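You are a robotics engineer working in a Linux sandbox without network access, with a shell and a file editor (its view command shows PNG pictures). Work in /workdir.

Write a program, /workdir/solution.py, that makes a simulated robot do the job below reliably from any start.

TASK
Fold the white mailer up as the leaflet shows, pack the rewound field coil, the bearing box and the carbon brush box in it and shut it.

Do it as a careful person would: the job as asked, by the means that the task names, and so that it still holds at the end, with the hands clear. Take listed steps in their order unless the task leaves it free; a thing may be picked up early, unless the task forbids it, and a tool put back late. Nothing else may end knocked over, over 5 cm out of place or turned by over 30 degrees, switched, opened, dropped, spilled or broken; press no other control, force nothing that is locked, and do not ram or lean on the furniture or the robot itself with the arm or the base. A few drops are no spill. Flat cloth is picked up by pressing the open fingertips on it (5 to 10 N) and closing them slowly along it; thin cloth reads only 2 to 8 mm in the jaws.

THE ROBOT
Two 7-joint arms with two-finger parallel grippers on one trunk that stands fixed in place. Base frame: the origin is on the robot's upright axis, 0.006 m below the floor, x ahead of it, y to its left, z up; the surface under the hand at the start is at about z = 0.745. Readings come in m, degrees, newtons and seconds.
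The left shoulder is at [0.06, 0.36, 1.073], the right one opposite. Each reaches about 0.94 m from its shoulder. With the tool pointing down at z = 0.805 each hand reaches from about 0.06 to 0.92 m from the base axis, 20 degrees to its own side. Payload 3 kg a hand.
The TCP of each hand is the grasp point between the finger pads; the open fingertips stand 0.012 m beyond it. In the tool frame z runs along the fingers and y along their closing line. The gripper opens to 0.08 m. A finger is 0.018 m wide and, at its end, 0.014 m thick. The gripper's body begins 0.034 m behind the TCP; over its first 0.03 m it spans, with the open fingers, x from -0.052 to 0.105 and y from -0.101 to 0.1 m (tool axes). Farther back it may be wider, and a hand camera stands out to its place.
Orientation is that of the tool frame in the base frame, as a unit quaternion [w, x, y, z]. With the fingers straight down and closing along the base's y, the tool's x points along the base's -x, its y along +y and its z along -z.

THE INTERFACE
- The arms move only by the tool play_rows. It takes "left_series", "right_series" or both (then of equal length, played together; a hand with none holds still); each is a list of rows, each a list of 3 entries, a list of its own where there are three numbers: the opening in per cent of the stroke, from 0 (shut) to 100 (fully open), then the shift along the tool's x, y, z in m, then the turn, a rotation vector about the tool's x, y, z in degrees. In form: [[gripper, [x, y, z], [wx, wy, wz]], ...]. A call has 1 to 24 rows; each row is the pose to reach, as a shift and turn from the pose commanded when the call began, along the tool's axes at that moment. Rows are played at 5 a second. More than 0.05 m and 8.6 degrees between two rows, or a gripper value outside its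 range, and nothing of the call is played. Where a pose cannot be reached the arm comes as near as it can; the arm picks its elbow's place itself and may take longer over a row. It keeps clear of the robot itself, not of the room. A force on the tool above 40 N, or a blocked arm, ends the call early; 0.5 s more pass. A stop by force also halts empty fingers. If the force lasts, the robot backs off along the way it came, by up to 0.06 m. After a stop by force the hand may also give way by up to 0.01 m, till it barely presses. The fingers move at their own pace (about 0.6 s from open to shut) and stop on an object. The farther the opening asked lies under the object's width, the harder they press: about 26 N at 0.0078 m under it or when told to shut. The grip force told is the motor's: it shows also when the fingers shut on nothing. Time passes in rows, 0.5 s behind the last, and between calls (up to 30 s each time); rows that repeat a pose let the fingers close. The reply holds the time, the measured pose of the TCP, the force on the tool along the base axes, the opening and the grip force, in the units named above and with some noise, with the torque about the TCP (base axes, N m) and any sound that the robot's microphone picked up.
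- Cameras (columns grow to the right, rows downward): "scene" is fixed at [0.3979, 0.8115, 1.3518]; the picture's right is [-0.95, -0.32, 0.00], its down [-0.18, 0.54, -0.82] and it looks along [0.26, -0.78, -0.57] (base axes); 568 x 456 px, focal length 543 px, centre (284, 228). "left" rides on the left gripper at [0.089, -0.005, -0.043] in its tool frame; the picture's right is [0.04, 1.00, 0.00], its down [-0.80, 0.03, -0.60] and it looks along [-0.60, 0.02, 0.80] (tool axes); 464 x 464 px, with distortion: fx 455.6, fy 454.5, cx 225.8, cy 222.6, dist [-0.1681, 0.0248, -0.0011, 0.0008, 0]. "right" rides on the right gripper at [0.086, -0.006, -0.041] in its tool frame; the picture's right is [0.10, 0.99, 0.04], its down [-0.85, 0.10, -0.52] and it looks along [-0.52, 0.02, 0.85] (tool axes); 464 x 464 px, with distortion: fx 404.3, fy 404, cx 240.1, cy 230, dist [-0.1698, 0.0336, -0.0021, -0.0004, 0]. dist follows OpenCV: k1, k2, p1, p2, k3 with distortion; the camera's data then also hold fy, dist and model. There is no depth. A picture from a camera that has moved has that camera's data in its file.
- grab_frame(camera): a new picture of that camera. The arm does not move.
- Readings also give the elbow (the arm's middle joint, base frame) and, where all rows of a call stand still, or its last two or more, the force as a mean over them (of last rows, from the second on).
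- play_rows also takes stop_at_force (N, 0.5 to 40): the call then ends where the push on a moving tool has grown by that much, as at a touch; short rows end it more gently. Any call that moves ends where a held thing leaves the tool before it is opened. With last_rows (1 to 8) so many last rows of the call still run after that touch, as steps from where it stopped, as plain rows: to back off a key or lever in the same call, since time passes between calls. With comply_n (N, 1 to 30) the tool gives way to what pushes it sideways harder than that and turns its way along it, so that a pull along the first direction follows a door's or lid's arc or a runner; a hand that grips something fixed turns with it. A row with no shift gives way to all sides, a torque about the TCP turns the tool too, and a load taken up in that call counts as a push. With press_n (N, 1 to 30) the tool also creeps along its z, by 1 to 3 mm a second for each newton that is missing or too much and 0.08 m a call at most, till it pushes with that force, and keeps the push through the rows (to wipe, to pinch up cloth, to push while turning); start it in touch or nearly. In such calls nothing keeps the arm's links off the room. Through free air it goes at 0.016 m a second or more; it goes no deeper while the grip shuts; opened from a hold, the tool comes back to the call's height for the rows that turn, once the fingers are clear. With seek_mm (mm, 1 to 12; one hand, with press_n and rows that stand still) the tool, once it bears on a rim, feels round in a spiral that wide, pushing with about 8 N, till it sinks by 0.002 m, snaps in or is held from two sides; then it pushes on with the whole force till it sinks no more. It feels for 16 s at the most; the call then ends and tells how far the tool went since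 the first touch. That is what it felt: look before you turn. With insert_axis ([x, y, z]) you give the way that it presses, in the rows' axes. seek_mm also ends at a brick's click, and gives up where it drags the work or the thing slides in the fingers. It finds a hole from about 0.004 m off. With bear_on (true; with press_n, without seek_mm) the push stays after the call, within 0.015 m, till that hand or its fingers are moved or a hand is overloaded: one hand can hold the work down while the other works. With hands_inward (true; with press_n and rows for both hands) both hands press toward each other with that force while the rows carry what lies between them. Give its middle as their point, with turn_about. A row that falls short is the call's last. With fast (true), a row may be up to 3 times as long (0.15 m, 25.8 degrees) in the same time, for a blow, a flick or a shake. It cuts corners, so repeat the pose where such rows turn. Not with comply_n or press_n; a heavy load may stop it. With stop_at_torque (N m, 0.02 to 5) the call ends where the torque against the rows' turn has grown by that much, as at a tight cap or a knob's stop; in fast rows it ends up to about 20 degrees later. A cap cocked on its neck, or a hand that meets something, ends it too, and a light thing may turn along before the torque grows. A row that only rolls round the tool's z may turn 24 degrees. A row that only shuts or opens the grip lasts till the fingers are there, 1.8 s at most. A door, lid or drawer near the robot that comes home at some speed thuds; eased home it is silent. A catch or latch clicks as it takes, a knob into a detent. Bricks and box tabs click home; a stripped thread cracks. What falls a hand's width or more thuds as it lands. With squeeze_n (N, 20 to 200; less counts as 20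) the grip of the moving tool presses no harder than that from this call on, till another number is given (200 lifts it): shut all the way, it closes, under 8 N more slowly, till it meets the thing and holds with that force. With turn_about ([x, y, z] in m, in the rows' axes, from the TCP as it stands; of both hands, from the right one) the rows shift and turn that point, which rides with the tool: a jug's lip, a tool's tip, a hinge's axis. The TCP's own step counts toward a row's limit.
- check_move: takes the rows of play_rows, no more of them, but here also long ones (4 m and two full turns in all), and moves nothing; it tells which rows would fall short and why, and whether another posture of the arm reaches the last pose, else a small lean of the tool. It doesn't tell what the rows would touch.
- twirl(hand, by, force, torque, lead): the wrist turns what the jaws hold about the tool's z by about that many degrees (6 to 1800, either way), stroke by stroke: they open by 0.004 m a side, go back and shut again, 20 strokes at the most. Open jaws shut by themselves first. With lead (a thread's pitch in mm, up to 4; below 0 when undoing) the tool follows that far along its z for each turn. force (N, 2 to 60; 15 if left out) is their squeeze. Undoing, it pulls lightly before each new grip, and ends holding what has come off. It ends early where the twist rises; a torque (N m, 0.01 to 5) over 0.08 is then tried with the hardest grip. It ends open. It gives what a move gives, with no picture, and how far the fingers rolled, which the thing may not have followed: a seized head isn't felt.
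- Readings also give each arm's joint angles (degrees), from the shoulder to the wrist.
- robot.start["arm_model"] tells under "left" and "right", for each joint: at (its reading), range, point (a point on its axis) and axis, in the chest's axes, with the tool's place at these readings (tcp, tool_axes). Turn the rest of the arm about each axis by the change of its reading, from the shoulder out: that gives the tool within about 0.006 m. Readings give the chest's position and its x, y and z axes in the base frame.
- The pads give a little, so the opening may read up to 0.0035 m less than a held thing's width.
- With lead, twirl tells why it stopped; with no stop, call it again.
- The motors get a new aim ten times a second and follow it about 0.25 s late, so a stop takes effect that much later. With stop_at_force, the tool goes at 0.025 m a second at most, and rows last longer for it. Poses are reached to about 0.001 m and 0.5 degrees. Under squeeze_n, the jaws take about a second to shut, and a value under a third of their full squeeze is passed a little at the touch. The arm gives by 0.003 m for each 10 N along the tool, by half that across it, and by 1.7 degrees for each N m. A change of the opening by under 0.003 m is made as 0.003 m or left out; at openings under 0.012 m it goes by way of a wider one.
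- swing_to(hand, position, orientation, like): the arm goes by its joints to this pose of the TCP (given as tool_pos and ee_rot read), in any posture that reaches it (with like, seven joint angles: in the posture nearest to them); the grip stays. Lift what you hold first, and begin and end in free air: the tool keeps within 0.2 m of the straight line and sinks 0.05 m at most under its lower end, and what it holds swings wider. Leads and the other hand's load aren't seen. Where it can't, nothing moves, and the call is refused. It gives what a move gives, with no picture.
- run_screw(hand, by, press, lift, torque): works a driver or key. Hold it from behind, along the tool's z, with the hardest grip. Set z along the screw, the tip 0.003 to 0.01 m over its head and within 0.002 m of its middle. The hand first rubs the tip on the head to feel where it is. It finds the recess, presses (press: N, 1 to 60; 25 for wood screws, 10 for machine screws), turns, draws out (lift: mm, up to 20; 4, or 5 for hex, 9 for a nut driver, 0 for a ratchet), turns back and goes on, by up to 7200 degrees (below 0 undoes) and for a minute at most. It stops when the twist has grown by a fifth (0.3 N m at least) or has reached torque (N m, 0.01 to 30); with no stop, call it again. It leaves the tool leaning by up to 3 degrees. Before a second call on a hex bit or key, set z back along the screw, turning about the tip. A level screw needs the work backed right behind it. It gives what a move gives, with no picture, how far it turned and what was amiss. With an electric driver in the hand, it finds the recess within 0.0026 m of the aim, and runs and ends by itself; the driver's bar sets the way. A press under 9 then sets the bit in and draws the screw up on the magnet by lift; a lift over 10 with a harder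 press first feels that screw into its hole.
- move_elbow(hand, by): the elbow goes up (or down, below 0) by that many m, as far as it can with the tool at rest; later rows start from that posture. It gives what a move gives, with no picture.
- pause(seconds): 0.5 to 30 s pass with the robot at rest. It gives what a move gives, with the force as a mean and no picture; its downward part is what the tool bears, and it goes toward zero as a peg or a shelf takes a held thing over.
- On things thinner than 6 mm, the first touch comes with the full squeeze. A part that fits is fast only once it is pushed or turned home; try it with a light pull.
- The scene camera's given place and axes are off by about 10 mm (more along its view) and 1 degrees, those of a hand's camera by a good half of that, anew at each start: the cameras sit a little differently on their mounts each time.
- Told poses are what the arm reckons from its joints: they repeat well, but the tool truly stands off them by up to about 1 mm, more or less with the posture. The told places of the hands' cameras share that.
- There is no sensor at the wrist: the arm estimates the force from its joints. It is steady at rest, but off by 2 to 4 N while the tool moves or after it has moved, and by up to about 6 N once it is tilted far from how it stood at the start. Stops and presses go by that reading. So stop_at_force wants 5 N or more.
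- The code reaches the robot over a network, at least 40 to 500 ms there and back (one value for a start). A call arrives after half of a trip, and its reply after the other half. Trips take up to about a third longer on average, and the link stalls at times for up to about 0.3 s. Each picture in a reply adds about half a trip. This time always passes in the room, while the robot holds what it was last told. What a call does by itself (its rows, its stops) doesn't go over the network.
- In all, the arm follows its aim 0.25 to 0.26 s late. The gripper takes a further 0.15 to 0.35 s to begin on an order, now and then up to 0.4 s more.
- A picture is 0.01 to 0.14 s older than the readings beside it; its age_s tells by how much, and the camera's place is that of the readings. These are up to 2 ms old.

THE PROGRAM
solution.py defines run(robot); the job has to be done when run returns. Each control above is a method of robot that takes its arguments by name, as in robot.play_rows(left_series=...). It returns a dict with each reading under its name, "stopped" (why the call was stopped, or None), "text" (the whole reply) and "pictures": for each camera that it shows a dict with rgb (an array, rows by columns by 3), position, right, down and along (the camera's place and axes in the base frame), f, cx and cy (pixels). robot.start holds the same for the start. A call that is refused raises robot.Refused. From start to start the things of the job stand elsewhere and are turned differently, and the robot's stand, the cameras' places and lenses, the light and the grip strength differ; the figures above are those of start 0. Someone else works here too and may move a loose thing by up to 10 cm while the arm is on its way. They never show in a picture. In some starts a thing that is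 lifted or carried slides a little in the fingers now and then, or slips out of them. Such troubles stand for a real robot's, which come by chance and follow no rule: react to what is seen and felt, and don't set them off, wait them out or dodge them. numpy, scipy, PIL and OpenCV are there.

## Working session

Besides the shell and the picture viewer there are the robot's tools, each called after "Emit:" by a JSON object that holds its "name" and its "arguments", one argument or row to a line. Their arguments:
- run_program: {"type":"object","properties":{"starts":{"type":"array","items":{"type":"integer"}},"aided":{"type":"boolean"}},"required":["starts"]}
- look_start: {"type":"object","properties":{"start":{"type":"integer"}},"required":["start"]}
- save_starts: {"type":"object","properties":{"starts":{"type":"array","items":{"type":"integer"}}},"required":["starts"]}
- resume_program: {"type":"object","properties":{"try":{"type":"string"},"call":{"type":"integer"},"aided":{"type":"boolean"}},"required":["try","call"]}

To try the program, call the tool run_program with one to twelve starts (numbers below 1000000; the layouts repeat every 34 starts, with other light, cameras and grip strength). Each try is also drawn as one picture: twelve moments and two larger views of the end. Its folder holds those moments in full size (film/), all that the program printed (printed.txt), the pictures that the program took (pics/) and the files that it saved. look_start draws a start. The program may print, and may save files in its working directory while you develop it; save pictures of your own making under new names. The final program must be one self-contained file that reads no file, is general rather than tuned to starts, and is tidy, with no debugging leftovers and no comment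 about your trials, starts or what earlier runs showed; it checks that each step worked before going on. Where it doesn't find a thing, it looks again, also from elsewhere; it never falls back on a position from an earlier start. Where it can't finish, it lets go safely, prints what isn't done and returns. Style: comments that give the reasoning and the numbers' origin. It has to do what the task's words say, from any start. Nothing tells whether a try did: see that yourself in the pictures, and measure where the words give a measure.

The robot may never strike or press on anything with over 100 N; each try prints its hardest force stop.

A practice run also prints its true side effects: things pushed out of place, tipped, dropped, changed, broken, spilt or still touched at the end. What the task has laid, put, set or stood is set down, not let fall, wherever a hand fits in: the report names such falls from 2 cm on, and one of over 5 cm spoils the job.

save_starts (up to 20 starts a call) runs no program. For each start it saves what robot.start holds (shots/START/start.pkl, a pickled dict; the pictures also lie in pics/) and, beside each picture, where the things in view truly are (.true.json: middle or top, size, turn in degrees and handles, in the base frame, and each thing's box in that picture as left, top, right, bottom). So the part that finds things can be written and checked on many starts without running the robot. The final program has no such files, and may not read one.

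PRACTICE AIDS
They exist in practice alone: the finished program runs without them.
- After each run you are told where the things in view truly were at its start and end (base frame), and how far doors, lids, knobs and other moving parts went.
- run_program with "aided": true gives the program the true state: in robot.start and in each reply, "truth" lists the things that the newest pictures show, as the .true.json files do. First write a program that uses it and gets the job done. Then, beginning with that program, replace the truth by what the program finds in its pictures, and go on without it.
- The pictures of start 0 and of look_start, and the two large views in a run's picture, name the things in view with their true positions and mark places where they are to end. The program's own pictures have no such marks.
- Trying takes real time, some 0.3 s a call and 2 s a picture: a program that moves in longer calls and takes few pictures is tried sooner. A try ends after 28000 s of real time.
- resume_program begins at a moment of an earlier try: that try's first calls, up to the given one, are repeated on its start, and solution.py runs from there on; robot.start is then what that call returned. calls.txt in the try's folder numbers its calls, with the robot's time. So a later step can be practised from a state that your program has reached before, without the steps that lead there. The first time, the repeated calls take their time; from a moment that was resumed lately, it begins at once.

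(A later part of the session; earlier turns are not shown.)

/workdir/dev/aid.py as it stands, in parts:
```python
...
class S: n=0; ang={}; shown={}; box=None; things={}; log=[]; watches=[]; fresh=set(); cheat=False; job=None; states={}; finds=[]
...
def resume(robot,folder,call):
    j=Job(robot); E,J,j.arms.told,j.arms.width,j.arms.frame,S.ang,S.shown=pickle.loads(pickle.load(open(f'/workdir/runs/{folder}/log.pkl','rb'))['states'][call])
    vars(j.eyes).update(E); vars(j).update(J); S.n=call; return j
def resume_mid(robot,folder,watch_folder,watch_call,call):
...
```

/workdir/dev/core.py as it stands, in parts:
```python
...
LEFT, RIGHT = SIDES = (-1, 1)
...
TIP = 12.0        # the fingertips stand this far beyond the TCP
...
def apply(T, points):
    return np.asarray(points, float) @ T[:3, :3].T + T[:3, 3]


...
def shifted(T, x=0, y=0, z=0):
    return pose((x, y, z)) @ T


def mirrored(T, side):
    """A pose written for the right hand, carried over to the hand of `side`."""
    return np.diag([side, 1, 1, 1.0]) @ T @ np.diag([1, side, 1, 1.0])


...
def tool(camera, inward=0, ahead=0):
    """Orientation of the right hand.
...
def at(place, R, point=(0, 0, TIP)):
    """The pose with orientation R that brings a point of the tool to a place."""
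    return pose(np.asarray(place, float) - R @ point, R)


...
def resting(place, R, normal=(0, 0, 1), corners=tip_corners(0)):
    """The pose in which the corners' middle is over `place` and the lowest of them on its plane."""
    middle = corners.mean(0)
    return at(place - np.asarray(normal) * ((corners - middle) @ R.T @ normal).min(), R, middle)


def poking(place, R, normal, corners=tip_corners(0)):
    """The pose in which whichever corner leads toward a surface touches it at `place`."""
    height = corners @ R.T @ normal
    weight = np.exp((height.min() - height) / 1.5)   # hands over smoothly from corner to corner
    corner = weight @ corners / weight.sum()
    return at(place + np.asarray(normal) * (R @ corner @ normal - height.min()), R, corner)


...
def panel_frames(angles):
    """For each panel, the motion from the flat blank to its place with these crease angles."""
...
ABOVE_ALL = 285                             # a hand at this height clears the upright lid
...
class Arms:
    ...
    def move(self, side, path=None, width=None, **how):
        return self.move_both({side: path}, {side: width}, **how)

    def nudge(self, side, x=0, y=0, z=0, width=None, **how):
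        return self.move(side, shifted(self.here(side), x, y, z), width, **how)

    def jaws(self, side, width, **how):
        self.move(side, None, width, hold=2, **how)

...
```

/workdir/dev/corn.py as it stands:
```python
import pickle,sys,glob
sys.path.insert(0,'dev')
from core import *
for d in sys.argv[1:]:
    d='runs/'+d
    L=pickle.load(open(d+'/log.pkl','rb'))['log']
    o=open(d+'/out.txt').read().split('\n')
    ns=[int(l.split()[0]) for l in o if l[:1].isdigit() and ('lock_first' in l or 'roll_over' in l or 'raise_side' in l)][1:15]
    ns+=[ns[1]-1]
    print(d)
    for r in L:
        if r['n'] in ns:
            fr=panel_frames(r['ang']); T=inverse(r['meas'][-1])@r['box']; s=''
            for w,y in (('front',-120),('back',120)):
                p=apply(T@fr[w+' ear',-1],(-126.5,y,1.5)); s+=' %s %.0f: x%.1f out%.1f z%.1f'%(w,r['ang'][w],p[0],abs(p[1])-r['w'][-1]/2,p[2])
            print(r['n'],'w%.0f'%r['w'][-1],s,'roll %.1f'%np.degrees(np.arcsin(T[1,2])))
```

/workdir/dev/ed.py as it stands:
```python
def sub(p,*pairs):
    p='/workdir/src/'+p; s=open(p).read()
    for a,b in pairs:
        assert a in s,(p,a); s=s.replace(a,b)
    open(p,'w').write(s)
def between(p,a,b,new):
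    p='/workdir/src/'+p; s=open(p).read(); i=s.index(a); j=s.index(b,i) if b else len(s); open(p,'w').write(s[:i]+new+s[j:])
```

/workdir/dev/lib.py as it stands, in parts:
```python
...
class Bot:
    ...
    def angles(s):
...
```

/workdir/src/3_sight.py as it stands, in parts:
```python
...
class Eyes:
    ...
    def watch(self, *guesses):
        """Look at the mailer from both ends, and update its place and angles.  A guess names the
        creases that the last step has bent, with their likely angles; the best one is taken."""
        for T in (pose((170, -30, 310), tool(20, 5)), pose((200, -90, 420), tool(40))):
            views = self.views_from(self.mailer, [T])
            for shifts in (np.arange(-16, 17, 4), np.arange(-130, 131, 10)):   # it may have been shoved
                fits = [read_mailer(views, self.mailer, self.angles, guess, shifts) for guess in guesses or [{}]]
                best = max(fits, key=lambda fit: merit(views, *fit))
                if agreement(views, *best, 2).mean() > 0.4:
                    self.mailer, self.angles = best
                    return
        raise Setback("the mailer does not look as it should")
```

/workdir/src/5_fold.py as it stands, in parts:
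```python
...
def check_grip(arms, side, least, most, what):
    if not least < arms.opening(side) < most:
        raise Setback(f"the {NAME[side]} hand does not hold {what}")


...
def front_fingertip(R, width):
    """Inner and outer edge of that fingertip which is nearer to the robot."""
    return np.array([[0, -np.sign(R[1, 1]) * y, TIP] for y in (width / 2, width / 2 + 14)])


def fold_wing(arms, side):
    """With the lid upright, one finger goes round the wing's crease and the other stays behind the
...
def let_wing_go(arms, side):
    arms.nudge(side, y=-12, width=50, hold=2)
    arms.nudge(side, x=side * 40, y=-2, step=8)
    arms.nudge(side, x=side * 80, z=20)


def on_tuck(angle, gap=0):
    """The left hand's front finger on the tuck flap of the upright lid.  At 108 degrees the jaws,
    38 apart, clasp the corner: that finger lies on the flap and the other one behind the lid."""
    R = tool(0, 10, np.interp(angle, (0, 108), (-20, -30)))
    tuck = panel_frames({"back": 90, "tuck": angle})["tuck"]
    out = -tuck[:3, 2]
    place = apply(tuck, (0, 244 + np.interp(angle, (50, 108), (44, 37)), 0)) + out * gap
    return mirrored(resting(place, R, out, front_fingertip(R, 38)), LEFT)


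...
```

Emit:
{"name": "run_program", "arguments": {
  "starts": [11,23,0,2,3,6],
  "aided": true
}}

```text
start 11: the program ran to its end; ended at 938 s after 377 calls; force stops 1, the hardest at 43 N; side effects: none; picture: runs/072_start11/film.png
truly, at the start (base frame, m): white mailer middle [0.613, -0.105, 0.751], turned -169.0 degrees; rewound field coil middle [0.479, -0.269, 0.758], turned -55.0 degrees; white mailer inside top [0.613, -0.109, 0.752], turned -169.0 degrees; bearing box middle [0.788, 0.255, 0.758], turned 60.0 degrees; carbon brush box middle [0.547, -0.383, 0.758], turned 7.0 degrees; white mailer right lid wing middle [0.539, -0.308, 0.751], turned to 0.0 degrees (shut 90.0, open 0.0); white mailer tuck flap middle [0.664, -0.373, 0.751], turned to 0.0 degrees (shut 90.0, open 0.0); white mailer lid middle [0.647, -0.287, 0.751], turned to 0.0 degrees (shut 90.0, open 0.0); white mailer right front ear middle [0.475, -0.038, 0.751], turned to -0.0 degrees (shut 90.0, open 0.0); white mailer right back ear middle [0.51, -0.219, 0.751], turned to -0.0 degrees (shut 90.0, open 0.0); white mailer back wall middle [0.63, -0.197, 0.751], turned to -0.1 degrees (shut 90.0, open 0.0); white mailer left lid wing middle [0.756, -0.267, 0.751], turned to -0.0 degrees (shut 90.0, open 0.0); white mailer right wall top middle [0.451, -0.136, 0.751], turned to -0.0 degrees (shut 90.0, open 0.0); white mailer right inner wall middle [0.417, -0.143, 0.751], turned to -0.0 degrees (shut 90.0, open 0.0); white mailer right outer wall middle [0.485, -0.13, 0.751], turned to -0.0 degrees (shut 90.0, open 0.0); white mailer front wall middle [0.595, -0.014, 0.751], turned to -0.0 degrees (shut 90.0, open 0.0)
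truly, at the end (base frame, m): white mailer middle [0.537, 0.006, 0.751], turned -84.0 degrees; rewound field coil middle [0.536, -0.042, 0.761], turned 6.0 degrees; bearing box middle [0.53, 0.056, 0.761], turned 96.0 degrees; carbon brush box middle [0.529, 0.006, 0.761], turned 6.0 degrees; white mailer left lid wing middle [0.533, 0.092, 0.848], turned to 93.4 degrees (shut 90.0, open 0.0); white mailer left wall top middle [0.527, 0.101, 0.814], turned to 90.1 degrees (shut 90.0, open 0.0); white mailer left outer wall middle [0.526, 0.104, 0.782], turned to 89.6 degrees (shut 90.0, open 0.0)
truly, parts that move: white mailer right lid wing turns from 90 (shut) to 0 (open) degrees: 0 at the start, 0 to 172 on the way, 102.7 at the end; white mailer tuck flap turns from 90 (shut) to 0 (open) degrees: 0 at the start, 0 to 103.6 on the way, 61.1 at the end; white mailer lid turns from 90 (shut) to 0 (open) degrees: 0 at the start, -2.2 to 63.3 on the way, 35.7 at the end; white mailer right front ear turns from 90 (shut) to 0 (open) degrees: -0 at the start, -0.1 to 131.8 on the way, 89.5 at the end; white mailer right back ear turns from 90 (shut) to 0 (open) degrees: -0 at the start, -0.1 to 127.3 on the way, 89.6 at the end; white mailer back wall turns from 90 (shut) to 0 (open) degrees: -0.1 at the start, -0.1 to 91.2 on the way, 91.2 at the end; white mailer left lid wing turns from 90 (shut) to 0 (open) degrees: -0 at the start, -0 to 172 on the way, 93.4 at the end; white mailer right wall top turns from 90 (shut) to 0 (open) degrees: -0 at the start, -0.1 to 99.2 on the way, 90 at the end
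While packing the bearing box: the left hand does not hold the bearing box
While shutting the lid: stopped in row 4 (left hand): the force on the tool passed its limit at 43 N (the readings are from after the stop); the commanded pose is now the measured one
While shutting the lid: the right hand does not hold the tuck flap
While shutting the lid: the right hand does not hold the tuck flap
While shutting the lid: the right hand does not hold the tuck flap
Not done: shutting the lid

start 23: the program ran to its end; ended at 691 s after 334 calls; force stops 0; side effects: none; picture: runs/072_start23/film.png
truly, at the start (base frame, m): white mailer middle [0.564, 0.174, 0.751], turned 113.0 degrees; rewound field coil middle [0.597, -0.23, 0.758], turned -149.0 degrees; white mailer inside top [0.56, 0.173, 0.752], turned 113.0 degrees; carbon brush box middle [0.38, -0.117, 0.758], turned -14.0 degrees; white mailer left lid wing middle [0.435, 0.001, 0.751], turned to -0.0 degrees (shut 90.0, open 0.0); white mailer left back ear middle [0.526, 0.026, 0.751], turned to -0.0 degrees (shut 90.0, open 0.0); white mailer left inner wall middle [0.641, -0.01, 0.751], turned to -0.0 degrees (shut 90.0, open 0.0); white mailer left wall top middle [0.627, 0.022, 0.751], turned to -0.0 degrees (shut 90.0, open 0.0); white mailer left outer wall middle [0.614, 0.054, 0.751], turned to -0.0 degrees (shut 90.0, open 0.0); white mailer right wall top middle [0.5, 0.326, 0.751], turned to -0.0 degrees (shut 90.0, open 0.0); white mailer right front ear middle [0.601, 0.323, 0.751], turned to -0.0 degrees (shut 90.0, open 0.0); white mailer right outer wall middle [0.514, 0.294, 0.751], turned to -0.0 degrees (shut 90.0, open 0.0); white mailer right inner wall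 middle [0.487, 0.358, 0.751], turned to -0.0 degrees (shut 90.0, open 0.0); white mailer lid middle [0.394, 0.103, 0.751], turned to -0.0 degrees (shut 90.0, open 0.0); white mailer back wall middle [0.478, 0.138, 0.751], turned to -0.0 degrees (shut 90.0, open 0.0); white mailer tuck flap middle [0.313, 0.069, 0.751], turned to 0.0 degrees (shut 90.0, open 0.0)
truly, at the end (base frame, m): white mailer left wall top middle [0.432, 0.099, 0.814], turned to 90.1 degrees (shut 90.0, open 0.0); white mailer right wall top middle [0.441, -0.091, 0.814], turned to 89.9 degrees (shut 90.0, open 0.0); white mailer left lid wing middle [0.433, 0.089, 0.788], turned to 93.2 degrees (shut 90.0, open 0.0); white mailer right lid wing middle [0.441, -0.078, 0.788], turned to 102.4 degrees (shut 90.0, open 0.0); white mailer left outer wall middle [0.432, 0.102, 0.782], turned to 89.6 degrees (shut 90.0, open 0.0); white mailer right outer wall middle [0.441, -0.095, 0.782], turned to 89.6 degrees (shut 90.0, open 0.0); white mailer left inner wall middle [0.432, 0.095, 0.783], turned to 89.2 degrees (shut 90.0, open 0.0); white mailer right inner wall middle [0.441, -0.088, 0.783], turned to 89.5 degrees (shut 90.0, open 0.0); white mailer lid middle [0.437, 0.004, 0.811], turned to 91.0 degrees (shut 90.0, open 0.0); white mailer front wall middle [0.375, 0.001, 0.782], turned to 89.2 degrees (shut 90.0, open 0.0); white mailer tuck flap middle [0.378, 0.001, 0.781], turned to 88.6 degrees (shut 90.0, open 0.0); white mailer back wall middle [0.497, 0.007, 0.782], turned to 91.2 degrees (shut 90.0, open 0.0)
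truly, parts that move: white mailer left lid wing turns from 90 (shut) to 0 (open) degrees: -0 at the start, -0 to 172 on the way, 93.2 at the end; white mailer left back ear turns from 90 (shut) to 0 (open) degrees: -0 at the start, -0 to 160.6 on the way, 89.6 at the end; white mailer left inner wall turns from 90 (shut) to 0 (open) degrees: -0 at the start, -0 to 109.5 on the way, 89.2 at the end; white mailer left wall top turns from 90 (shut) to 0 (open) degrees: -0 at the start, -0.2 to 99.5 on the way, 90.1 at the end; white mailer left outer wall turns from 90 (shut) to 0 (open) degrees: -0 at the start, -1.9 to 90.4 on the way, 89.6 at the end; white mailer right wall top turns from 90 (shut) to 0 (open) degrees: -0 at the start, -0.1 to 99.3 on the way, 89.9 at the end; white mailer right front ear turns from 90 (shut) to 0 (open) degrees: -0 at the start, -0.3 to 132.3 on the way, 89.5 at the end; white mailer right outer wall turns from 90 (shut) to 0 (open) degrees: -0 at the start, -0 to 90.9 on the way, 89.6 at the end
The mailer is folded, packed and shut.

start 0: the program ran to its end; ended at 765 s after 328 calls; force stops 0; side effects: none; picture: runs/072_start0/film.png
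truly, at the start (base frame, m): white mailer middle [0.568, 0.105, 0.747], turned -121.0 degrees; rewound field coil middle [0.58, -0.238, 0.755], turned 170.0 degrees; white mailer inside top [0.572, 0.103, 0.748], turned -121.0 degrees; bearing box middle [0.807, 0.404, 0.754], turned 81.0 degrees; carbon brush box middle [0.709, -0.158, 0.754], turned -80.0 degrees; white mailer right inner wall middle [0.465, -0.065, 0.747], turned to 0.0 degrees (shut 90.0, open 0.0); white mailer right wall top middle [0.483, -0.036, 0.747], turned to 0.0 degrees (shut 90.0, open 0.0); white mailer right back ear middle [0.583, -0.047, 0.747], turned to 0.0 degrees (shut 90.0, open 0.0); white mailer right outer wall middle [0.501, -0.006, 0.747], turned to 0.0 degrees (shut 90.0, open 0.0); white mailer left front ear middle [0.553, 0.257, 0.747], turned to -0.0 degrees (shut 90.0, open 0.0); white mailer right lid wing middle [0.67, -0.085, 0.747], turned to 0.0 degrees (shut 90.0, open 0.0); white mailer left outer wall middle [0.636, 0.216, 0.747], turned to 0.0 degrees (shut 90.0, open 0.0); white mailer left wall top middle [0.654, 0.246, 0.747], turned to 0.0 degrees (shut 90.0, open 0.0); white mailer left inner wall middle [0.671, 0.275, 0.747], turned to 0.0 degrees (shut 90.0, open 0.0); white mailer front wall middle [0.489, 0.153, 0.747], turned to 0.0 degrees (shut 90.0, open 0.0); white mailer right front ear middle [0.427, 0.048, 0.747], turned to -0.0 degrees (shut 90.0, open 0.0)
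truly, at the end (base frame, m): white mailer right wall top middle [0.526, -0.089, 0.81], turned to 90.0 degrees (shut 90.0, open 0.0); white mailer left wall top middle [0.523, 0.102, 0.81], turned to 89.9 degrees (shut 90.0, open 0.0); white mailer right lid wing middle [0.526, -0.075, 0.785], turned to 102.7 degrees (shut 90.0, open 0.0); white mailer right outer wall middle [0.526, -0.092, 0.779], turned to 89.6 degrees (shut 90.0, open 0.0); white mailer left lid wing middle [0.523, 0.092, 0.785], turned to 93.8 degrees (shut 90.0, open 0.0); white mailer right inner wall middle [0.526, -0.085, 0.779], turned to 89.4 degrees (shut 90.0, open 0.0); white mailer left outer wall middle [0.523, 0.105, 0.779], turned to 89.6 degrees (shut 90.0, open 0.0); white mailer left inner wall middle [0.523, 0.098, 0.779], turned to 89.5 degrees (shut 90.0, open 0.0); white mailer lid middle [0.525, 0.007, 0.808], turned to 90.7 degrees (shut 90.0, open 0.0); white mailer tuck flap middle [0.466, 0.005, 0.778], turned to 88.9 degrees (shut 90.0, open 0.0); white mailer front wall middle [0.463, 0.005, 0.778], turned to 89.2 degrees (shut 90.0, open 0.0); white mailer back wall middle [0.585, 0.008, 0.779], turned to 91.1 degrees (shut 90.0, open 0.0)
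truly, parts that move: white mailer right inner wall turns from 90 (shut) to 0 (open) degrees: 0 at the start, 0 to 106 on the way, 89.4 at the end; white mailer right wall top turns from 90 (shut) to 0 (open) degrees: 0 at the start, -0.1 to 99.3 on the way, 90 at the end; white mailer right back ear turns from 90 (shut) to 0 (open) degrees: 0 at the start, -0.2 to 124.5 on the way, 89.6 at the end; white mailer right outer wall turns from 90 (shut) to 0 (open) degrees: 0 at the start, 0 to 91.2 on the way, 89.6 at the end; white mailer left front ear turns from 90 (shut) to 0 (open) degrees: -0 at the start, -0.2 to 160.3 on the way, 89.5 at the end; white mailer right lid wing turns from 90 (shut) to 0 (open) degrees: 0 at the start, -0.4 to 172 on the way, 102.7 at the end; white mailer left outer wall turns from 90 (shut) to 0 (open) degrees: 0 at the start, -2.4 to 90.4 on the way, 89.6 at the end; white mailer left wall top turns from 90 (shut) to 0 (open) degrees: 0 at the start, -0.1 to 99.4 on the way, 89.9 at the end
While making room where the carbon brush box lies: the right hand does not hold the carbon brush box
The mailer is folded, packed and shut.

start 2: the program ran to its end; ended at 665 s after 321 calls; force stops 0; side effects: none; picture: runs/072_start2/film.png
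truly, at the start (base frame, m): white mailer middle [0.499, 0.012, 0.75], turned -59.0 degrees; rewound field coil middle [0.597, 0.431, 0.758], turned 102.0 degrees; white mailer inside top [0.503, 0.014, 0.751], turned -59.0 degrees; bearing box middle [0.655, -0.156, 0.76], turned 67.0 degrees; carbon brush box middle [0.469, -0.304, 0.757], turned -70.0 degrees; white mailer left lid wing middle [0.603, 0.202, 0.75], turned to 0.0 degrees (shut 90.0, open 0.0); white mailer left back ear middle [0.516, 0.164, 0.75], turned to 0.0 degrees (shut 90.0, open 0.0); white mailer right front ear middle [0.483, -0.14, 0.75], turned to -0.0 degrees (shut 90.0, open 0.0); white mailer right inner wall middle [0.601, -0.159, 0.75], turned to -0.0 degrees (shut 90.0, open 0.0); white mailer right wall top middle [0.583, -0.13, 0.75], turned to -0.0 degrees (shut 90.0, open 0.0); white mailer right outer wall middle [0.565, -0.1, 0.75], turned to 0.0 degrees (shut 90.0, open 0.0); white mailer tuck flap middle [0.734, 0.151, 0.75], turned to -0.0 degrees (shut 90.0, open 0.0); white mailer lid middle [0.658, 0.106, 0.75], turned to -0.0 degrees (shut 90.0, open 0.0); white mailer left inner wall middle [0.398, 0.184, 0.75], turned to -0.0 degrees (shut 90.0, open 0.0); white mailer left wall top middle [0.415, 0.154, 0.75], turned to -0.0 degrees (shut 90.0, open 0.0); white mailer left outer wall middle [0.433, 0.124, 0.75], turned to 0.0 degrees (shut 90.0, open 0.0)
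truly, at the end (base frame, m): white mailer right wall top middle [0.493, -0.087, 0.813], turned to 88.6 degrees (shut 90.0, open 0.0); white mailer left wall top middle [0.474, 0.102, 0.813], turned to 88.8 degrees (shut 90.0, open 0.0); white mailer right lid wing middle [0.492, -0.074, 0.788], turned to 102.5 degrees (shut 90.0, open 0.0); white mailer left lid wing middle [0.475, 0.093, 0.788], turned to 92.0 degrees (shut 90.0, open 0.0); white mailer right outer wall middle [0.494, -0.09, 0.781], turned to 89.6 degrees (shut 90.0, open 0.0); white mailer right inner wall middle [0.493, -0.083, 0.782], turned to 90.8 degrees (shut 90.0, open 0.0); white mailer left outer wall middle [0.474, 0.106, 0.781], turned to 89.6 degrees (shut 90.0, open 0.0); white mailer left inner wall middle [0.475, 0.099, 0.782], turned to 90.6 degrees (shut 90.0, open 0.0); white mailer lid middle [0.484, 0.008, 0.811], turned to 90.4 degrees (shut 90.0, open 0.0); white mailer tuck flap middle [0.425, 0.002, 0.781], turned to 89.2 degrees (shut 90.0, open 0.0); white mailer front wall middle [0.422, 0.001, 0.781], turned to 89.3 degrees (shut 90.0, open 0.0); white mailer back wall middle [0.544, 0.014, 0.781], turned to 91.1 degrees (shut 90.0, open 0.0)
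truly, parts that move: white mailer left lid wing turns from 90 (shut) to 0 (open) degrees: 0 at the start, -1.4 to 172 on the way, 92 at the end; white mailer left back ear turns from 90 (shut) to 0 (open) degrees: 0 at the start, 0 to 157.6 on the way, 89.6 at the end; white mailer right front ear turns from 90 (shut) to 0 (open) degrees: -0 at the start, -0.1 to 133.3 on the way, 89.5 at the end; white mailer right inner wall turns from 90 (shut) to 0 (open) degrees: -0 at the start, -0 to 109.4 on the way, 90.8 at the end; white mailer right wall top turns from 90 (shut) to 0 (open) degrees: -0 at the start, -0.1 to 99.1 on the way, 88.6 at the end; white mailer right outer wall turns from 90 (shut) to 0 (open) degrees: 0 at the start, -0.4 to 91.3 on the way, 89.6 at the end; white mailer tuck flap turns from 90 (shut) to 0 (open) degrees: -0 at the start, -0.7 to 104.4 on the way, 89.2 at the end; white mailer lid turns from 90 (shut) to 0 (open) degrees: -0 at the start, -1.1 to 90.4 on the way, 90.4 at the end
The mailer is folded, packed and shut.

start 3: the program ran to its end; ended at 675 s after 328 calls; force stops 0; side effects: none; picture: runs/072_start3/film.png
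truly, at the start (base frame, m): white mailer middle [0.573, 0.029, 0.738], turned -86.0 degrees; rewound field coil middle [0.665, 0.396, 0.746], turned -65.0 degrees; white mailer inside top [0.577, 0.029, 0.739], turned -86.0 degrees; bearing box middle [0.654, -0.335, 0.745], turned 16.0 degrees; carbon brush box middle [0.542, -0.275, 0.745], turned -79.0 degrees; white mailer left inner wall middle [0.56, 0.228, 0.738], turned to 0.0 degrees (shut 90.0, open 0.0); white mailer left wall top middle [0.562, 0.193, 0.738], turned to 0.0 degrees (shut 90.0, open 0.0); white mailer left outer wall middle [0.565, 0.159, 0.738], turned to 0.0 degrees (shut 90.0, open 0.0); white mailer left front ear middle [0.474, 0.145, 0.738], turned to -0.0 degrees (shut 90.0, open 0.0); white mailer left back ear middle [0.657, 0.157, 0.738], turned to 0.0 degrees (shut 90.0, open 0.0); white mailer right inner wall middle [0.587, -0.17, 0.738], turned to 0.0 degrees (shut 90.0, open 0.0); white mailer right wall top middle [0.585, -0.136, 0.738], turned to 0.0 degrees (shut 90.0, open 0.0); white mailer right outer wall middle [0.582, -0.101, 0.738], turned to 0.0 degrees (shut 90.0, open 0.0); white mailer right front ear middle [0.49, -0.099, 0.738], turned to -0.0 degrees (shut 90.0, open 0.0); white mailer right back ear middle [0.673, -0.087, 0.738], turned to 0.0 degrees (shut 90.0, open 0.0); white mailer left lid wing middle [0.751, 0.152, 0.738], turned to 0.0 degrees (shut 90.0, open 0.0)
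truly, at the end (base frame, m): white mailer right wall top middle [0.546, -0.093, 0.801], turned to 89.6 degrees (shut 90.0, open 0.0); white mailer left wall top middle [0.544, 0.098, 0.801], turned to 89.7 degrees (shut 90.0, open 0.0); white mailer right lid wing middle [0.546, -0.08, 0.776], turned to 102.5 degrees (shut 90.0, open 0.0); white mailer left lid wing middle [0.544, 0.088, 0.775], turned to 92.0 degrees (shut 90.0, open 0.0); white mailer right outer wall middle [0.546, -0.096, 0.77], turned to 89.6 degrees (shut 90.0, open 0.0); white mailer left outer wall middle [0.544, 0.101, 0.77], turned to 89.6 degrees (shut 90.0, open 0.0); white mailer right inner wall middle [0.546, -0.089, 0.77], turned to 89.8 degrees (shut 90.0, open 0.0); white mailer left inner wall middle [0.544, 0.094, 0.77], turned to 89.7 degrees (shut 90.0, open 0.0); white mailer lid middle [0.545, 0.002, 0.799], turned to 91.0 degrees (shut 90.0, open 0.0); white mailer front wall middle [0.483, 0.002, 0.769], turned to 89.2 degrees (shut 90.0, open 0.0); white mailer tuck flap middle [0.486, 0.002, 0.768], turned to 88.6 degrees (shut 90.0, open 0.0); white mailer back wall middle [0.606, 0.003, 0.77], turned to 91.2 degrees (shut 90.0, open 0.0)
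truly, parts that move: white mailer left inner wall turns from 90 (shut) to 0 (open) degrees: 0 at the start, 0 to 109.2 on the way, 89.7 at the end; white mailer left wall top turns from 90 (shut) to 0 (open) degrees: 0 at the start, -0.1 to 99.3 on the way, 89.7 at the end; white mailer left outer wall turns from 90 (shut) to 0 (open) degrees: 0 at the start, -0.9 to 90.4 on the way, 89.6 at the end; white mailer left front ear turns from 90 (shut) to 0 (open) degrees: -0 at the start, -0.2 to 160.9 on the way, 89.5 at the end; white mailer left back ear turns from 90 (shut) to 0 (open) degrees: 0 at the start, 0 to 161.5 on the way, 89.6 at the end; white mailer right inner wall turns from 90 (shut) to 0 (open) degrees: 0 at the start, -0.1 to 110.6 on the way, 89.8 at the end; white mailer right wall top turns from 90 (shut) to 0 (open) degrees: 0 at the start, -0.1 to 99.4 on the way, 89.6 at the end; white mailer right outer wall turns from 90 (shut) to 0 (open) degrees: 0 at the start, -0.1 to 91.6 on the way, 89.6 at the end
The mailer is folded, packed and shut.

start 6: the program ran to its end; ended at 774 s after 325 calls; force stops 1, the hardest at 40 N; side effects: none; picture: runs/072_start6/film.png
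truly, at the start (base frame, m): white mailer middle [0.477, 0.139, 0.749], turned -81.0 degrees; rewound field coil middle [0.66, 0.495, 0.756], turned -75.0 degrees; white mailer inside top [0.481, 0.14, 0.751], turned -81.0 degrees; bearing box middle [0.551, -0.143, 0.756], turned -41.0 degrees; carbon brush box middle [0.547, -0.302, 0.756], turned 60.0 degrees; white mailer left wall top middle [0.452, 0.302, 0.749], turned to 0.0 degrees (shut 90.0, open 0.0); white mailer left outer wall middle [0.457, 0.268, 0.749], turned to 0.0 degrees (shut 90.0, open 0.0); white mailer left inner wall middle [0.447, 0.336, 0.749], turned to 0.0 degrees (shut 90.0, open 0.0); white mailer left back ear middle [0.549, 0.274, 0.749], turned to 0.0 degrees (shut 90.0, open 0.0); white mailer left front ear middle [0.368, 0.246, 0.749], turned to -0.0 degrees (shut 90.0, open 0.0); white mailer left lid wing middle [0.643, 0.276, 0.749], turned to 0.0 degrees (shut 90.0, open 0.0); white mailer back wall middle [0.569, 0.153, 0.749], turned to -0.0 degrees (shut 90.0, open 0.0); white mailer right inner wall middle [0.507, -0.058, 0.749], turned to 0.0 degrees (shut 90.0, open 0.0); white mailer right wall top middle [0.502, -0.024, 0.749], turned to 0.0 degrees (shut 90.0, open 0.0); white mailer front wall middle [0.385, 0.125, 0.749], turned to 0.0 degrees (shut 90.0, open 0.0); white mailer lid middle [0.659, 0.167, 0.749], turned to -0.0 degrees (shut 90.0, open 0.0)
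truly, at the end (base frame, m): white mailer middle [0.5, 0.007, 0.749], turned -88.0 degrees; rewound field coil middle [0.66, 0.495, 0.756], turned -75.0 degrees; white mailer inside top [0.504, 0.007, 0.751], turned -88.0 degrees; bearing box middle [0.693, -0.332, 0.756], turned 0.0 degrees; carbon brush box middle [0.548, -0.415, 0.756], turned 0.0 degrees; white mailer left inner wall middle [0.494, 0.206, 0.751], turned to 0.8 degrees (shut 90.0, open 0.0); white mailer right inner wall middle [0.504, -0.121, 0.824], turned to 79.8 degrees (shut 90.0, open 0.0); white mailer right wall top middle [0.505, -0.138, 0.797], turned to 2.6 degrees (shut 90.0, open 0.0); white mailer left wall top middle [0.495, 0.172, 0.75], turned to 0.6 degrees (shut 90.0, open 0.0); white mailer left lid wing middle [0.612, 0.121, 0.861], turned to 0.5 degrees (shut 90.0, open 0.0); white mailer left front ear middle [0.449, 0.109, 0.787], turned to 70.8 degrees (shut 90.0, open 0.0); white mailer right front ear middle [0.455, -0.1, 0.786], turned to 69.0 degrees (shut 90.0, open 0.0); white mailer left outer wall middle [0.496, 0.137, 0.75], turned to 0.8 degrees (shut 90.0, open 0.0); white mailer right lid wing middle [0.619, -0.1, 0.861], turned to 0.6 degrees (shut 90.0, open 0.0); white mailer right outer wall middle [0.504, -0.114, 0.772], turned to 45.7 degrees (shut 90.0, open 0.0); white mailer left back ear middle [0.549, 0.116, 0.787], turned to 61.5 degrees (shut 90.0, open 0.0)
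truly, parts that move: white mailer left wall top turns from 90 (shut) to 0 (open) degrees: 0 at the start, -0.2 to 4.2 on the way, 0.6 at the end; white mailer left outer wall turns from 90 (shut) to 0 (open) degrees: 0 at the start, -2.1 to 5.1 on the way, 0.8 at the end; white mailer left inner wall turns from 90 (shut) to 0 (open) degrees: 0 at the start, 0 to 3.8 on the way, 0.8 at the end; white mailer left back ear turns from 90 (shut) to 0 (open) degrees: 0 at the start, -0.1 to 135.5 on the way, 61.5 at the end; white mailer left front ear turns from 90 (shut) to 0 (open) degrees: -0 at the start, -0.2 to 143.5 on the way, 70.8 at the end; white mailer left lid wing turns from 90 (shut) to 0 (open) degrees: 0 at the start, -6 to 1.3 on the way, 0.5 at the end; white mailer back wall turns from 90 (shut) to 0 (open) degrees: -0 at the start, -0 to 87 on the way, 64.1 at the end; white mailer right inner wall turns from 90 (shut) to 0 (open) degrees: 0 at the start, 0 to 146.6 on the way, 79.8 at the end
While locking the right wall: the right side wall does not go over its ears
While locking the right wall: stopped in row 3 (right hand): the force on the tool passed its limit at 40 N (the readings are from after the stop); the commanded pose is now the measured one
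While locking the right wall: the right side wall does not go over its ears
While locking the right wall: the right side wall does not go over its ears
Not done: locking the right wall, locking the left wall, packing the rewound field coil, packing the bearing box, packing the carbon brush box, finding the packed mailer, shutting the lid
```

```bash
cd /workdir; grep -n "^##" runs/072_start6/out.txt | head -3;  awk '/crease_first_side/{f=1} f' runs/072_start6/out.txt | grep -v "let_go\|views_from" | head -64 | cut -c1-170; python3 dev/corn.py 072_start6 | head -12; echo; awk '/shut_lid/{f=1} f' runs/072_start11/out.txt | head -38 | cut -c1-170;  grep watch runs/072_start11/out.txt | tail -5
```

```text
162:## While locking the right wall: the right side wall does not go over its ears
210:## While locking the right wall: stopped in row 3 (right hand): the force on the tool passed its limit at 40 N (the readings are from after the stop); the commanded pose is now the measured one
250:## While locking the right wall: the right side wall does not go over its ears
144 crease_first_side:33 L[-55,-74,40 F-1,0,3 g2.8/42N] box -65,-5,6/-5,0,0 rbe=70 ri=3 rt=3 ro=62 rfe=76
145 crease_first_side:34 R[255,0,86 F1,-1,-2 g0.0/32N] box -66,-4,6/-6,0,0 rbe=63 ro=43 rfe=69 F=66
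146 crease_first_side:37 R[64,-95,77 F0,-2,0 g0.0/32N] box -65,-4,6/-6,0,0 
147 crease_first_side:38 R[64,-90,62 F1,-3,2 g0.0/33N] box -66,-4,6/-6,0,0 
148 crease_first_side:39 L[-55,-74,40 F0,0,4 g39.8] box -66,-5,0/0,0,0 B=53
149 crease_first_side:40 L[-55,-95,96 F-2,1,2 g39.8] 
== 153 watch q0.79 4s moved -66,-6,0d err 0.1,0.8,-0.3/0.2 F=66 lfe=79(75) lbe=70 rbe=52(63) ro=44
154 pinch_front_wall:52 L[-55,-78,62 F0,1,2 g69.7] box 0,1,0/0,0,0 
155 pinch_front_wall:53 L[-55,-78,38 F-2,1,3 g69.7] 
156 pinch_front_wall:54 L[-55,-78,38 F-2,1,3 g2.8/42N] box 0,4,1/-1,0,0 
157 in_place:95 L[-55,-78,38 F-1,-1,1 g2.8/42N] box -66,-1,1/-1,0,0 
== 166 watch q0.79 2s moved -65,-2,0d err -0.9,0.3,-0.3/0.2 rfe=73(69) rbe=53(63)
168 lock_first_side:69 L[-95,24,85 F0,-1,7 g80.1] R[245,0,31 F1,-3,0 g0.0/33N] box 7,3,3/-3,0,-1 lbe=88
169 bear_down:72 L[-94,25,84 F0,-2,13 g80.1] 
170 bear_down:72 L[-94,25,83 F1,-4,21 g80.1] box 7,4,3/-3,0,-1 
171 fetch:64 L[-95,3,78 F0,-1,10 g80.1] box 7,3,0/0,0,-1 B=60 lbe=83
172 bear_down:72 L[-95,3,77 F-1,-4,17 g80.1] 
173 bear_down:72 L[-95,3,77 F-1,-6,21 g80.1] box 7,4,0/0,0,-1 lfe=73
175 raise_side:86 R[103,0,94 F2,-1,1 g0.0/32N] box 8,4,0/0,0,0 rbe=74 ri=5 rt=6 ro=63 rfe=76
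176 fetch:64 L[-96,-8,76 F-1,-1,24 g80.1] box 9,4,0/0,0,1 rbe=78 B=67 F=60 lbe=80 lfe=59
177 bear_down:72 L[-96,-8,77 F-1,0,21 g80.1] 
178 lock_first_side:81 L[-96,-7,77 F0,-4,22 g75.0] 
179 lock_first_side:81 L[-95,-6,77 F0,-3,24 g71.1] 
180 bear_down:72 L[-95,-5,77 F-1,-1,21 g71.1] ro=65
181 lock_first_side:81 L[-95,-5,77 F-2,-3,24 g66.9] B=65
182 bear_down:72 L[-95,-4,78 F-1,-2,21 g66.9] 
183 lock_first_side:81 L[-95,-3,77 F-2,-2,23 g63.0] 
184 lock_first_side:81 L[-95,-2,77 F0,-3,21 g59.1] B=62
185 lock_first_side:81 L[-94,-1,76 F0,-3,23 g54.9] box 9,4,0/0,0,0 
186 bear_down:72 L[-94,0,77 F0,-3,22 g54.9] 
187 lock_first_side:81 L[-94,-1,76 F0,-6,24 g51.0] 
188 bear_down:72 L[-95,0,77 F0,-4,19 g51.0] 
189 lock_first_side:81 L[-94,0,76 F0,-8,23 g47.9] 
190 roll_over:3 R[125,0,92 F0,-1,1 g46.2] 
191 roll_over:4 L[-94,0,75 F0,-1,5 g47.9] R[83,1,88 F0,0,6 g46.2] box -3,6,0/0,0,-1 rbe=85 rt=8 ro=81 rfe=85 lbe=70
## While locking the right wall: the right side wall does not go over its ears
   ~ 198 right 44,-55,-45,150,-37,77,23 > -6,-37,-4,153,-2,64,-8 0.1,0.0,0.1
== 201 watch q0.79 4s moved -21,4,0d err 0.0,0.2,-0.3/0.5 B=59 rbe=57(64) ri=5(1)
202 pinch_front_wall:52 L[-56,-80,60 F1,0,3 g70.0] box 0,0,0/0,0,0 
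203 pinch_front_wall:53 L[-56,-81,36 F-2,2,4 g70.0] 
204 pinch_front_wall:54 L[-56,-80,38 F-2,2,6 g2.8/42N] box 0,-2,0/0,0,0 
205 in_place:95 L[-56,-80,38 F-3,1,9 g2.8/42N] box -22,2,0/0,0,0 
== 214 watch q0.79 1s moved -22,1,0d err -0.3,0.7,-0.3/-0.4 rbe=57(63)
216 lock_first_side:69 L[-96,19,84 F-1,0,4 g80.1] R[246,0,30 F2,-2,0 g0.0/32N] box -1,1,0/0,0,-2 
217 bear_down:72 L[-96,19,81 F0,-1,5 g80.1] 
218 bear_down:72 L[-95,19,78 F0,0,5 g80.1] 
219 bear_down:72 L[-95,19,76 F0,0,8 g80.1] 
220 bear_down:72 L[-95,20,75 F-2,0,13 g80.1] B=57
221 bear_down:72 L[-95,21,74 F-2,1,16 g80.1] box 0,2,0/0,0,-2 
222 bear_down:72 L[-95,21,74 F-2,1,17 g80.1] box 0,1,0/0,0,-2 
223 fetch:64 L[-96,5,73 F-4,-2,25 g80.1] B=70 lw=-6 lbe=66
224 bear_down:72 L[-96,5,73 F-3,-1,18 g80.1] 
226 raise_side:86 R[104,0,93 F3,-1,1 g0.0/33N] box 0,1,0/0,0,-1 rbe=85 ri=7 rt=7 ro=78 rfe=83
227 fetch:64 L[-96,-13,70 F-2,-4,16 g79.5] box 0,1,0/0,0,-2 rbe=88 B=87 lw=-1
228 bear_down:72 L[-96,-13,70 F-3,-5,18 g79.5] 
229 lock_first_side:81 L[-96,-11,70 F-3,-6,19 g75.0] 
230 lock_first_side:81 L[-96,-10,70 F-2,-6,18 g70.6] 
231 lock_first_side:81 L[-96,-8,70 F-1,-7,20 g66.9] F=63
232 lock_first_side:81 L[-96,-7,70 F-1,-7,21 g62.2] F=66
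233 bear_down:72 L[-96,-7,70 F-1,-7,21 g62.2] 
234 lock_first_side:81 L[-96,-5,70 F-1,-9,22 g58.5] F=70 lfe=72
235 bear_down:72 L[-96,-5,70 F-1,-7,18 g58.8] 
236 lock_first_side:81 L[-96,-3,70 F-1,-7,19 g54.0] box 0,0,0/0,0,-2 F=72
237 lock_first_side:81 L[-96,-1,70 F-2,-3,18 g50.7] box 0,1,0/0,0,-2 rfe=86 F=76
runs/072_start6
168 w80  front 65: x-24.8 out34.5 z-52.4 back 53: x-22.1 out15.1 z-42.6 roll 0.6
175 w80  front 64: x-19.1 out19.8 z-53.3 back 61: x-18.5 out22.7 z-46.0 roll -0.6
178 w75  front 60: x-22.7 out21.6 z-56.0 back 67: x-18.4 out26.0 z-46.5 roll 0.4
179 w71  front 60: x-23.0 out24.7 z-57.0 back 66: x-18.5 out28.0 z-47.0 roll 0.4
181 w67  front 60: x-23.4 out28.0 z-56.5 back 65: x-18.6 out30.2 z-46.9 roll 0.5
183 w63  front 60: x-23.4 out31.5 z-57.2 back 64: x-18.6 out31.8 z-47.1 roll 0.5
184 w59  front 60: x-22.2 out34.9 z-56.6 back 62: x-18.8 out34.0 z-46.9 roll -0.2
185 w55  front 60: x-21.4 out38.0 z-57.8 back 61: x-18.7 out36.0 z-46.8 roll -0.5
187 w51  front 60: x-20.8 out39.9 z-57.9 back 61: x-18.8 out37.9 z-46.8 roll -0.9
189 w48  front 60: x-20.3 out41.7 z-58.1 back 61: x-18.9 out39.3 z-46.8 roll -1.2
190 w48  front 60: x-20.2 out41.7 z-58.2 back 62: x-18.9 out39.1 z-46.7 roll -1.2

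309 shut_lid:59 R[31,62,212 F-2,-1,2 g69.7] box 2,1,0/0,0,0 
310 shut_lid:60 R[31,62,212 F-2,0,2 g2.9/27N] 
311 shut_lid:62 R[31,63,212 F-1,-1,7 g2.9/27N] 
313 fold_wing:27 L[-121,114,137 F0,0,2 g49.8] 
314 fold_wing:28 L[-57,70,138 F-1,-3,1 g50.0] box 2,0,0/0,0,0 lw=151
315 fold_wing:30 L[-56,60,138 F2,3,1 g7.0/7N] box 1,1,0/0,0,0 lw=172
316 let_wing_go:35 L[-56,48,138 F0,1,0 g50.3] box 1,-2,0/0,0,0 L=-2 lw=130
317 let_wing_go:36 L[-96,46,138 F2,1,2 g50.3] box 2,-2,0/0,0,0 lw=94
318 let_wing_go:37 L[-176,46,158 F-1,0,2 g50.3] 
319 shut_lid:66 R[31,62,211 F-1,0,0 g49.7] 
320 shut_lid:67 R[211,62,281 F-1,1,-1 g49.7] box 1,-2,0/0,0,0 
322 shut_lid:59 L[-30,61,213 F0,0,1 g70.3] box 2,-2,0/0,0,0 
323 shut_lid:60 L[-30,62,212 F0,1,0 g2.9/27N] 
324 shut_lid:62 L[-30,62,212 F-1,0,6 g2.9/27N] 
326 fold_wing:27 R[122,114,136 F-2,2,1 g49.7] 
327 fold_wing:28 R[58,70,137 F-1,-2,1 g49.8] box 1,-3,0/0,0,0 rw=157
328 fold_wing:30 R[57,61,137 F-2,4,0 g7.4/5N] box 2,1,0/0,0,1 rw=172 L=0
329 shut_lid:68 L[-30,62,212 F0,0,0 g38.0] box 2,1,0/0,0,0 
330 shut_lid:70 L[-1,110,220 F-1,-1,0 g38.0] 
331 shut_lid:71 L[1,47,170 F0,2,6 g38.3] box 2,2,0/0,0,1 T=100
332 let_wing_go:35 R[57,48,137 F-4,3,1 g50.5] box 1,1,0/0,0,0 rw=134
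333 let_wing_go:36 R[97,46,137 F-4,2,-1 g50.4] rw=103
334 let_wing_go:37 R[177,46,157 F-4,2,-1 g50.4] 
335 shut_lid:74 L[0,-38,94 F0,5,32 g45.2/20N] box 1,4,0/0,0,0 L=61 T=104
336 shut_lid:76 L[0,-50,98 F-3,8,26 g63.3/8N] F=84 T=95
   ! 337 {'stopped': 'stopped in row 4 (left hand): the force on the tool passed its limit at 43 N (the readings are from after the stop); the commanded pose is now the m
337 shut_lid:77 L[0,-50,100 F1,1,2 g63.3] box 0,1,0/0,0,1 F=89 T=66
## While shutting the lid: stopped in row 4 (left hand): the force on the tool passed its limit at 43 N (the readings are from after the stop); the commanded pose is now 
338 let_go:41 L[0,-50,101 F0,1,0 g79.6] box 0,0,0/0,0,1 
339 let_go:44 L[-13,-66,182 F0,0,-1 g79.6] L=36 T=61
340 let_go:46 L[-426,-95,313 F3,1,0 g79.6] 
341 let_go:41 R[177,46,156 F-4,1,0 g80.0] 
342 let_go:44 R[246,45,183 F-5,3,0 g80.0] 
343 let_go:46 R[411,-178,313 F-1,1,-1 g80.0] box 0,-1,0/0,0,1 
344 views_from:30 L[-169,-27,298 F2,0,-1 g79.6] R[169,-30,298 F-1,0,0 g80.0] box 0,0,0/0,0,1 
== 346 watch q0.69 2s moved -2,-3,1d err 1.6,2.6,-0.5/-0.7 L=38 T=43(61) lw=95 rw=102
347 shut_lid:59 R[29,62,212 F-1,1,2 g70.0] box 2,3,0/0,0,0 
348 shut_lid:60 R[29,61,212 F-1,1,-1 g0.0/21N] 
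== 252 watch q0.76 1s moved -1,0,0d err 1.9,0.2,-0.5/-0.4 lfe=90 lbe=90 lo=90 lt=90 li=90
== 308 watch q0.79 0s moved 0,0,-0d err 1.6,0.3,-0.5/-0.4 
== 346 watch q0.69 2s moved -2,-3,1d err 1.6,2.6,-0.5/-0.7 L=38 T=43(61) lw=95 rw=102
== 358 watch q0.55 2s moved 0,0,-0d err 1.6,2.8,-0.5/-0.7 T=90(61) lw=90 rw=90(103)
== 369 watch q0.52 2s moved 0,0,-0d err 1.7,2.7,-0.5/-0.6 T=90(61) lw=95 rw=102
```

```bash
cd /workdir && ./rg 072_start6 125 144 | cut -c1-170; ./rg 072_start11 296 309 | cut -c1-150; grep -h "shut_lid:74" runs/07*/out.txt runs/06[6-8]*/out.txt | cut -c1-150;  grep -h "shut_lid:71" runs/07*/out.txt | cut -c1-150; ls runs/072_start11/pics | tail -14
```

```text
125 fold_ear:38 L[-133,104,12 F-1,0,4 g0.0/30N] 
126 fold_ear:39 L[-71,57,49 F-1,0,4 g0.0/30N] box -1,0,0/0,0,0 lbe=136
127 fold_ear:40 L[-177,61,96 F0,-1,4 g0.0/30N] lbe=70
128 fold_ear:38 L[-134,-102,20 F-2,-3,6 g0.0/30N] box -1,1,0/0,0,0 lfe=6
129 fold_ear:39 L[-72,-49,48 F-2,1,6 g0.0/30N] box 0,1,0/0,0,0 lfe=144
130 fold_ear:40 L[-178,-56,94 F0,-3,2 g0.0/30N] lfe=75
132 views_from:30 L[-169,-30,298 F0,0,3 g80.1] R[169,-30,298 F1,-1,0 g79.5] 
== 134 watch q0.78 1s moved 0,0,-0d err -0.3,0.7,-0.3/0.3 lfe=79 lbe=59(70)
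135 pinch_front_wall:52 L[-55,-77,63 F-2,2,2 g70.0] box 0,0,0/0,0,0 
136 pinch_front_wall:53 L[-55,-77,38 F0,0,3 g70.0] 
137 pinch_front_wall:54 L[-55,-77,39 F0,0,3 g2.8/42N] box -1,-1,0/0,0,0 F=68
139 get_under_side:67 R[260,0,36 F1,-1,1 g0.0/32N] 
140 get_under_side:68 L[-61,-76,74 F0,0,2 g2.8/42N] box 2,-2,34/-11,-10,-1 F=58 lo=5
141 get_under_side:69 R[205,0,31 F2,-2,-2 g0.0/33N] 
142 get_under_side:70 L[-55,-76,39 F0,1,2 g2.8/42N] box 0,-1,1/-1,-1,0 ri=6 rt=6 ro=14 F=68 lo=1
143 raise_side:86 R[104,0,94 F4,0,0 g0.0/32N] box -1,-1,0/-1,0,0 rbe=92 ro=91 rfe=92
144 crease_first_side:33 L[-55,-74,40 F-1,0,3 g2.8/42N] box -65,-5,6/-5,0,0 rbe=70 ri=3 rt=3 ro=62 rfe=76
296 pick_up:88 R[460,551,7 F0,-1,2 g30.5/18N] 
297 pick_up:90 R[460,551,44 F0,1,-1 g30.5/18N] 
299 pack:17 R[1,-3,94 F0,0,0 g30.5/18N] box 1,0,0/0,0,0 
300 set_down:98 R[1,-4,34 F-1,1,1 g30.5/18N] 
301 set_down:99 R[1,-3,20 F1,-1,0 g30.5/18N] 
302 set_down:99 R[1,-4,20 F0,-1,4 g30.6/18N] 
303 set_down:99 R[1,-4,20 F0,-1,1 g30.5/18N] box 2,0,0/0,0,0 
304 set_down:0 R[1,-4,20 F0,-1,0 g38.5] 
305 set_down:1 R[2,-4,90 F-1,-2,-2 g38.5] 
306 views_from:30 L[-169,-30,299 F1,0,0 g79.8] R[170,-30,297 F-1,-1,0 g79.8] 
== 308 watch q0.79 0s moved 0,0,-0d err 1.6,0.3,-0.5/-0.4 
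309 shut_lid:59 R[31,62,212 F-2,-1,2 g69.7] box 2,1,0/0,0,0 
320 shut_lid:74 L[0,-40,84 F0,1,8 g38.5/2N] box 2,0,0/0,0,-4 L=69 T=111
335 shut_lid:74 L[0,-38,94 F0,5,32 g45.2/20N] box 1,4,0/0,0,0 L=61 T=104
314 shut_lid:74 L[0,-41,83 F1,-2,3 g38.3] box 1,4,0/0,0,-1 L=71
327 shut_lid:74 L[-1,-41,82 F0,-2,2 g38.9/2N] box 0,4,0/0,0,-1 L=72 T=102
321 shut_lid:74 L[-1,-40,82 F-2,-1,2 g37.8/3N] box 0,2,0/0,0,-3 L=72
316 shut_lid:71 L[0,47,169 F-3,-1,7 g38.5/2N] R[56,60,137 F2,2,-1 g6.6/20N] box 2,1,0/0,0,0 T=103
331 shut_lid:71 L[1,47,170 F0,2,6 g38.3] box 2,2,0/0,0,1 T=100
310 shut_lid:71 L[1,47,169 F1,2,5 g38.3] box 2,1,0/0,0,0 T=103
323 shut_lid:71 L[1,46,168 F0,2,8 g38.4] box 1,2,0/0,0,2 L=2 T=105
317 shut_lid:71 L[0,48,169 F0,2,6 g38.2] R[56,60,136 F1,-4,1 g6.8/22N] box 1,2,0/0,0,0 T=103
356_right.json
356_right.png
395_left.json
395_left.png
396_right.json
396_right.png
407_left.json
407_left.png
408_right.json
408_right.png
419_left.json
419_left.png
420_right.json
420_right.png
```

```bash
cd /workdir && python3 - <<'E'
import sys; sys.path.insert(0,'dev')
from ed import *
sub('3_sight.py',('''                    self.mailer, self.angles = best
''','''                    self.mailer, self.angles = best
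                    self.arms.frame = self.mailer
'''))
between('5_fold.py','def on_tuck(angle',None,'''def fold_wings(arms, angles):
    """Ends with the right hand holding the upright lid."""
    for side in SIDES[int(angles["wing", LEFT] > 80):]:
        # The other hand steadies the lid by its flap and presses the box on the bench through it.
        flap = mirrored(at((30, 61.5, 212), tool(0, 10)), -side)
        arms.move(-side, [shifted(flap, z=50), flap], 70, over=ABOVE_ALL)
        arms.jaws(-side, 0)
        check_grip(arms, -side, 1.5, 5, "the tuck flap")
        arms.nudge(-side, z=-3)
        fold_wing(arms, side)
        if side == LEFT:
            let_wing_go(arms, LEFT)
            arms.jaws(RIGHT, 50)
            arms.move(RIGHT, [shifted(flap, z=50), shifted(flap, x=180, z=70)], step=30)


def on_tuck(lid, angle, gap=0):
    """The left hand's front finger on the tuck flap.  At 108 degrees the jaws, 38 apart, clasp the
    corner: that finger lies on the flap and the other one behind the lid."""
    R = tool(0, 10, lid + np.interp(angle, (0, 108), (-20, -30)))
    tuck = panel_frames({"back": 90, "lid": lid, "tuck": angle})["tuck"]
    out = -tuck[:3, 2]
    place = apply(tuck, (0, 244 + np.interp(angle, (50, 108), (44, 37)), 0)) + out * gap
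    return mirrored(resting(place, R, out, front_fingertip(R, 38)), LEFT)


def clasp_flap(arms, path):
    """Bend the flap through the (lid, flap) angles in `path`.  Its tip passes inside the front wall
    from 104 degrees on; closing the jaws on the corner by another 5 mm gives about 113."""
    arms.jaws(LEFT, 38)
    arms.move(LEFT, on_tuck(*path[0], 15), over=265)
    arms.move(LEFT, [on_tuck(*angles) for angles in path], step=8)
    arms.jaws(LEFT, 33)


def shut_lid(arms, angles):
    """Fold both wings and the tuck flap, and swing the lid down with the flap held in."""
    def on_lid(angle, ahead, width):
        place = apply(panel_frames({"back": 90, "lid": angle})["lid"], (0, 217, -1.5))
        return mirrored(at(place, tool(0, 10, ahead), (0, -width / 2, TIP)), LEFT)

    def swing_down(start):
        arms.move(LEFT, [on_tuck(a, 108) for a in range(start, 73, 4)])
        # Now the flap is 16 mm in.  The front finger makes way and the other one stays on the lid.
        arms.move(LEFT, [on_lid(72, 30, 46), on_lid(73, 20, 60), on_lid(74, 15, 60)], 60)

    lid = angles["lid"]
    if lid < 15 and angles["tuck"] < 25:
        fold_wings(arms, angles)
        clasp_flap(arms, np.linspace((0, 0), (0, 108), 16))
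        let_wing_go(arms, RIGHT)
        swing_down(0)
    elif lid < 66:
        # All is creased, but the lid has sprung up again.  A fingertip on the side wall holds the box.
        on_wall = poking((96, 0, 66.5), tool(180, 75), (0, 0, 1))
        arms.move(RIGHT, [shifted(on_wall, x=60, z=40), shifted(on_wall, z=8)], 0, over=ABOVE_ALL)
        arms.move(RIGHT, shifted(on_wall, z=-5), step=3)
        clasp_flap(arms, [(np.interp(a, (55, 85), (lid, 52)), a) for a in np.linspace(30, 108, 13)])
        swing_down(52)
    else:
        arms.move(LEFT, shifted(on_lid(66, 10, 60), z=15), 60, over=ABOVE_ALL)
    arms.move(LEFT, [on_lid(a, 10, 60) for a in (78, 82, 86, 89, 92)], step=3, hold=2)
    arms.nudge(LEFT, z=60)


''')
sub('../dev/aid.py',("vars(j).update(J); S.n=call","vars(j).update(J); j.arms.frame=j.eyes.mailer; S.n=call"))
E
./res 072_start11 346 16 16
```

```text
(no output)
```

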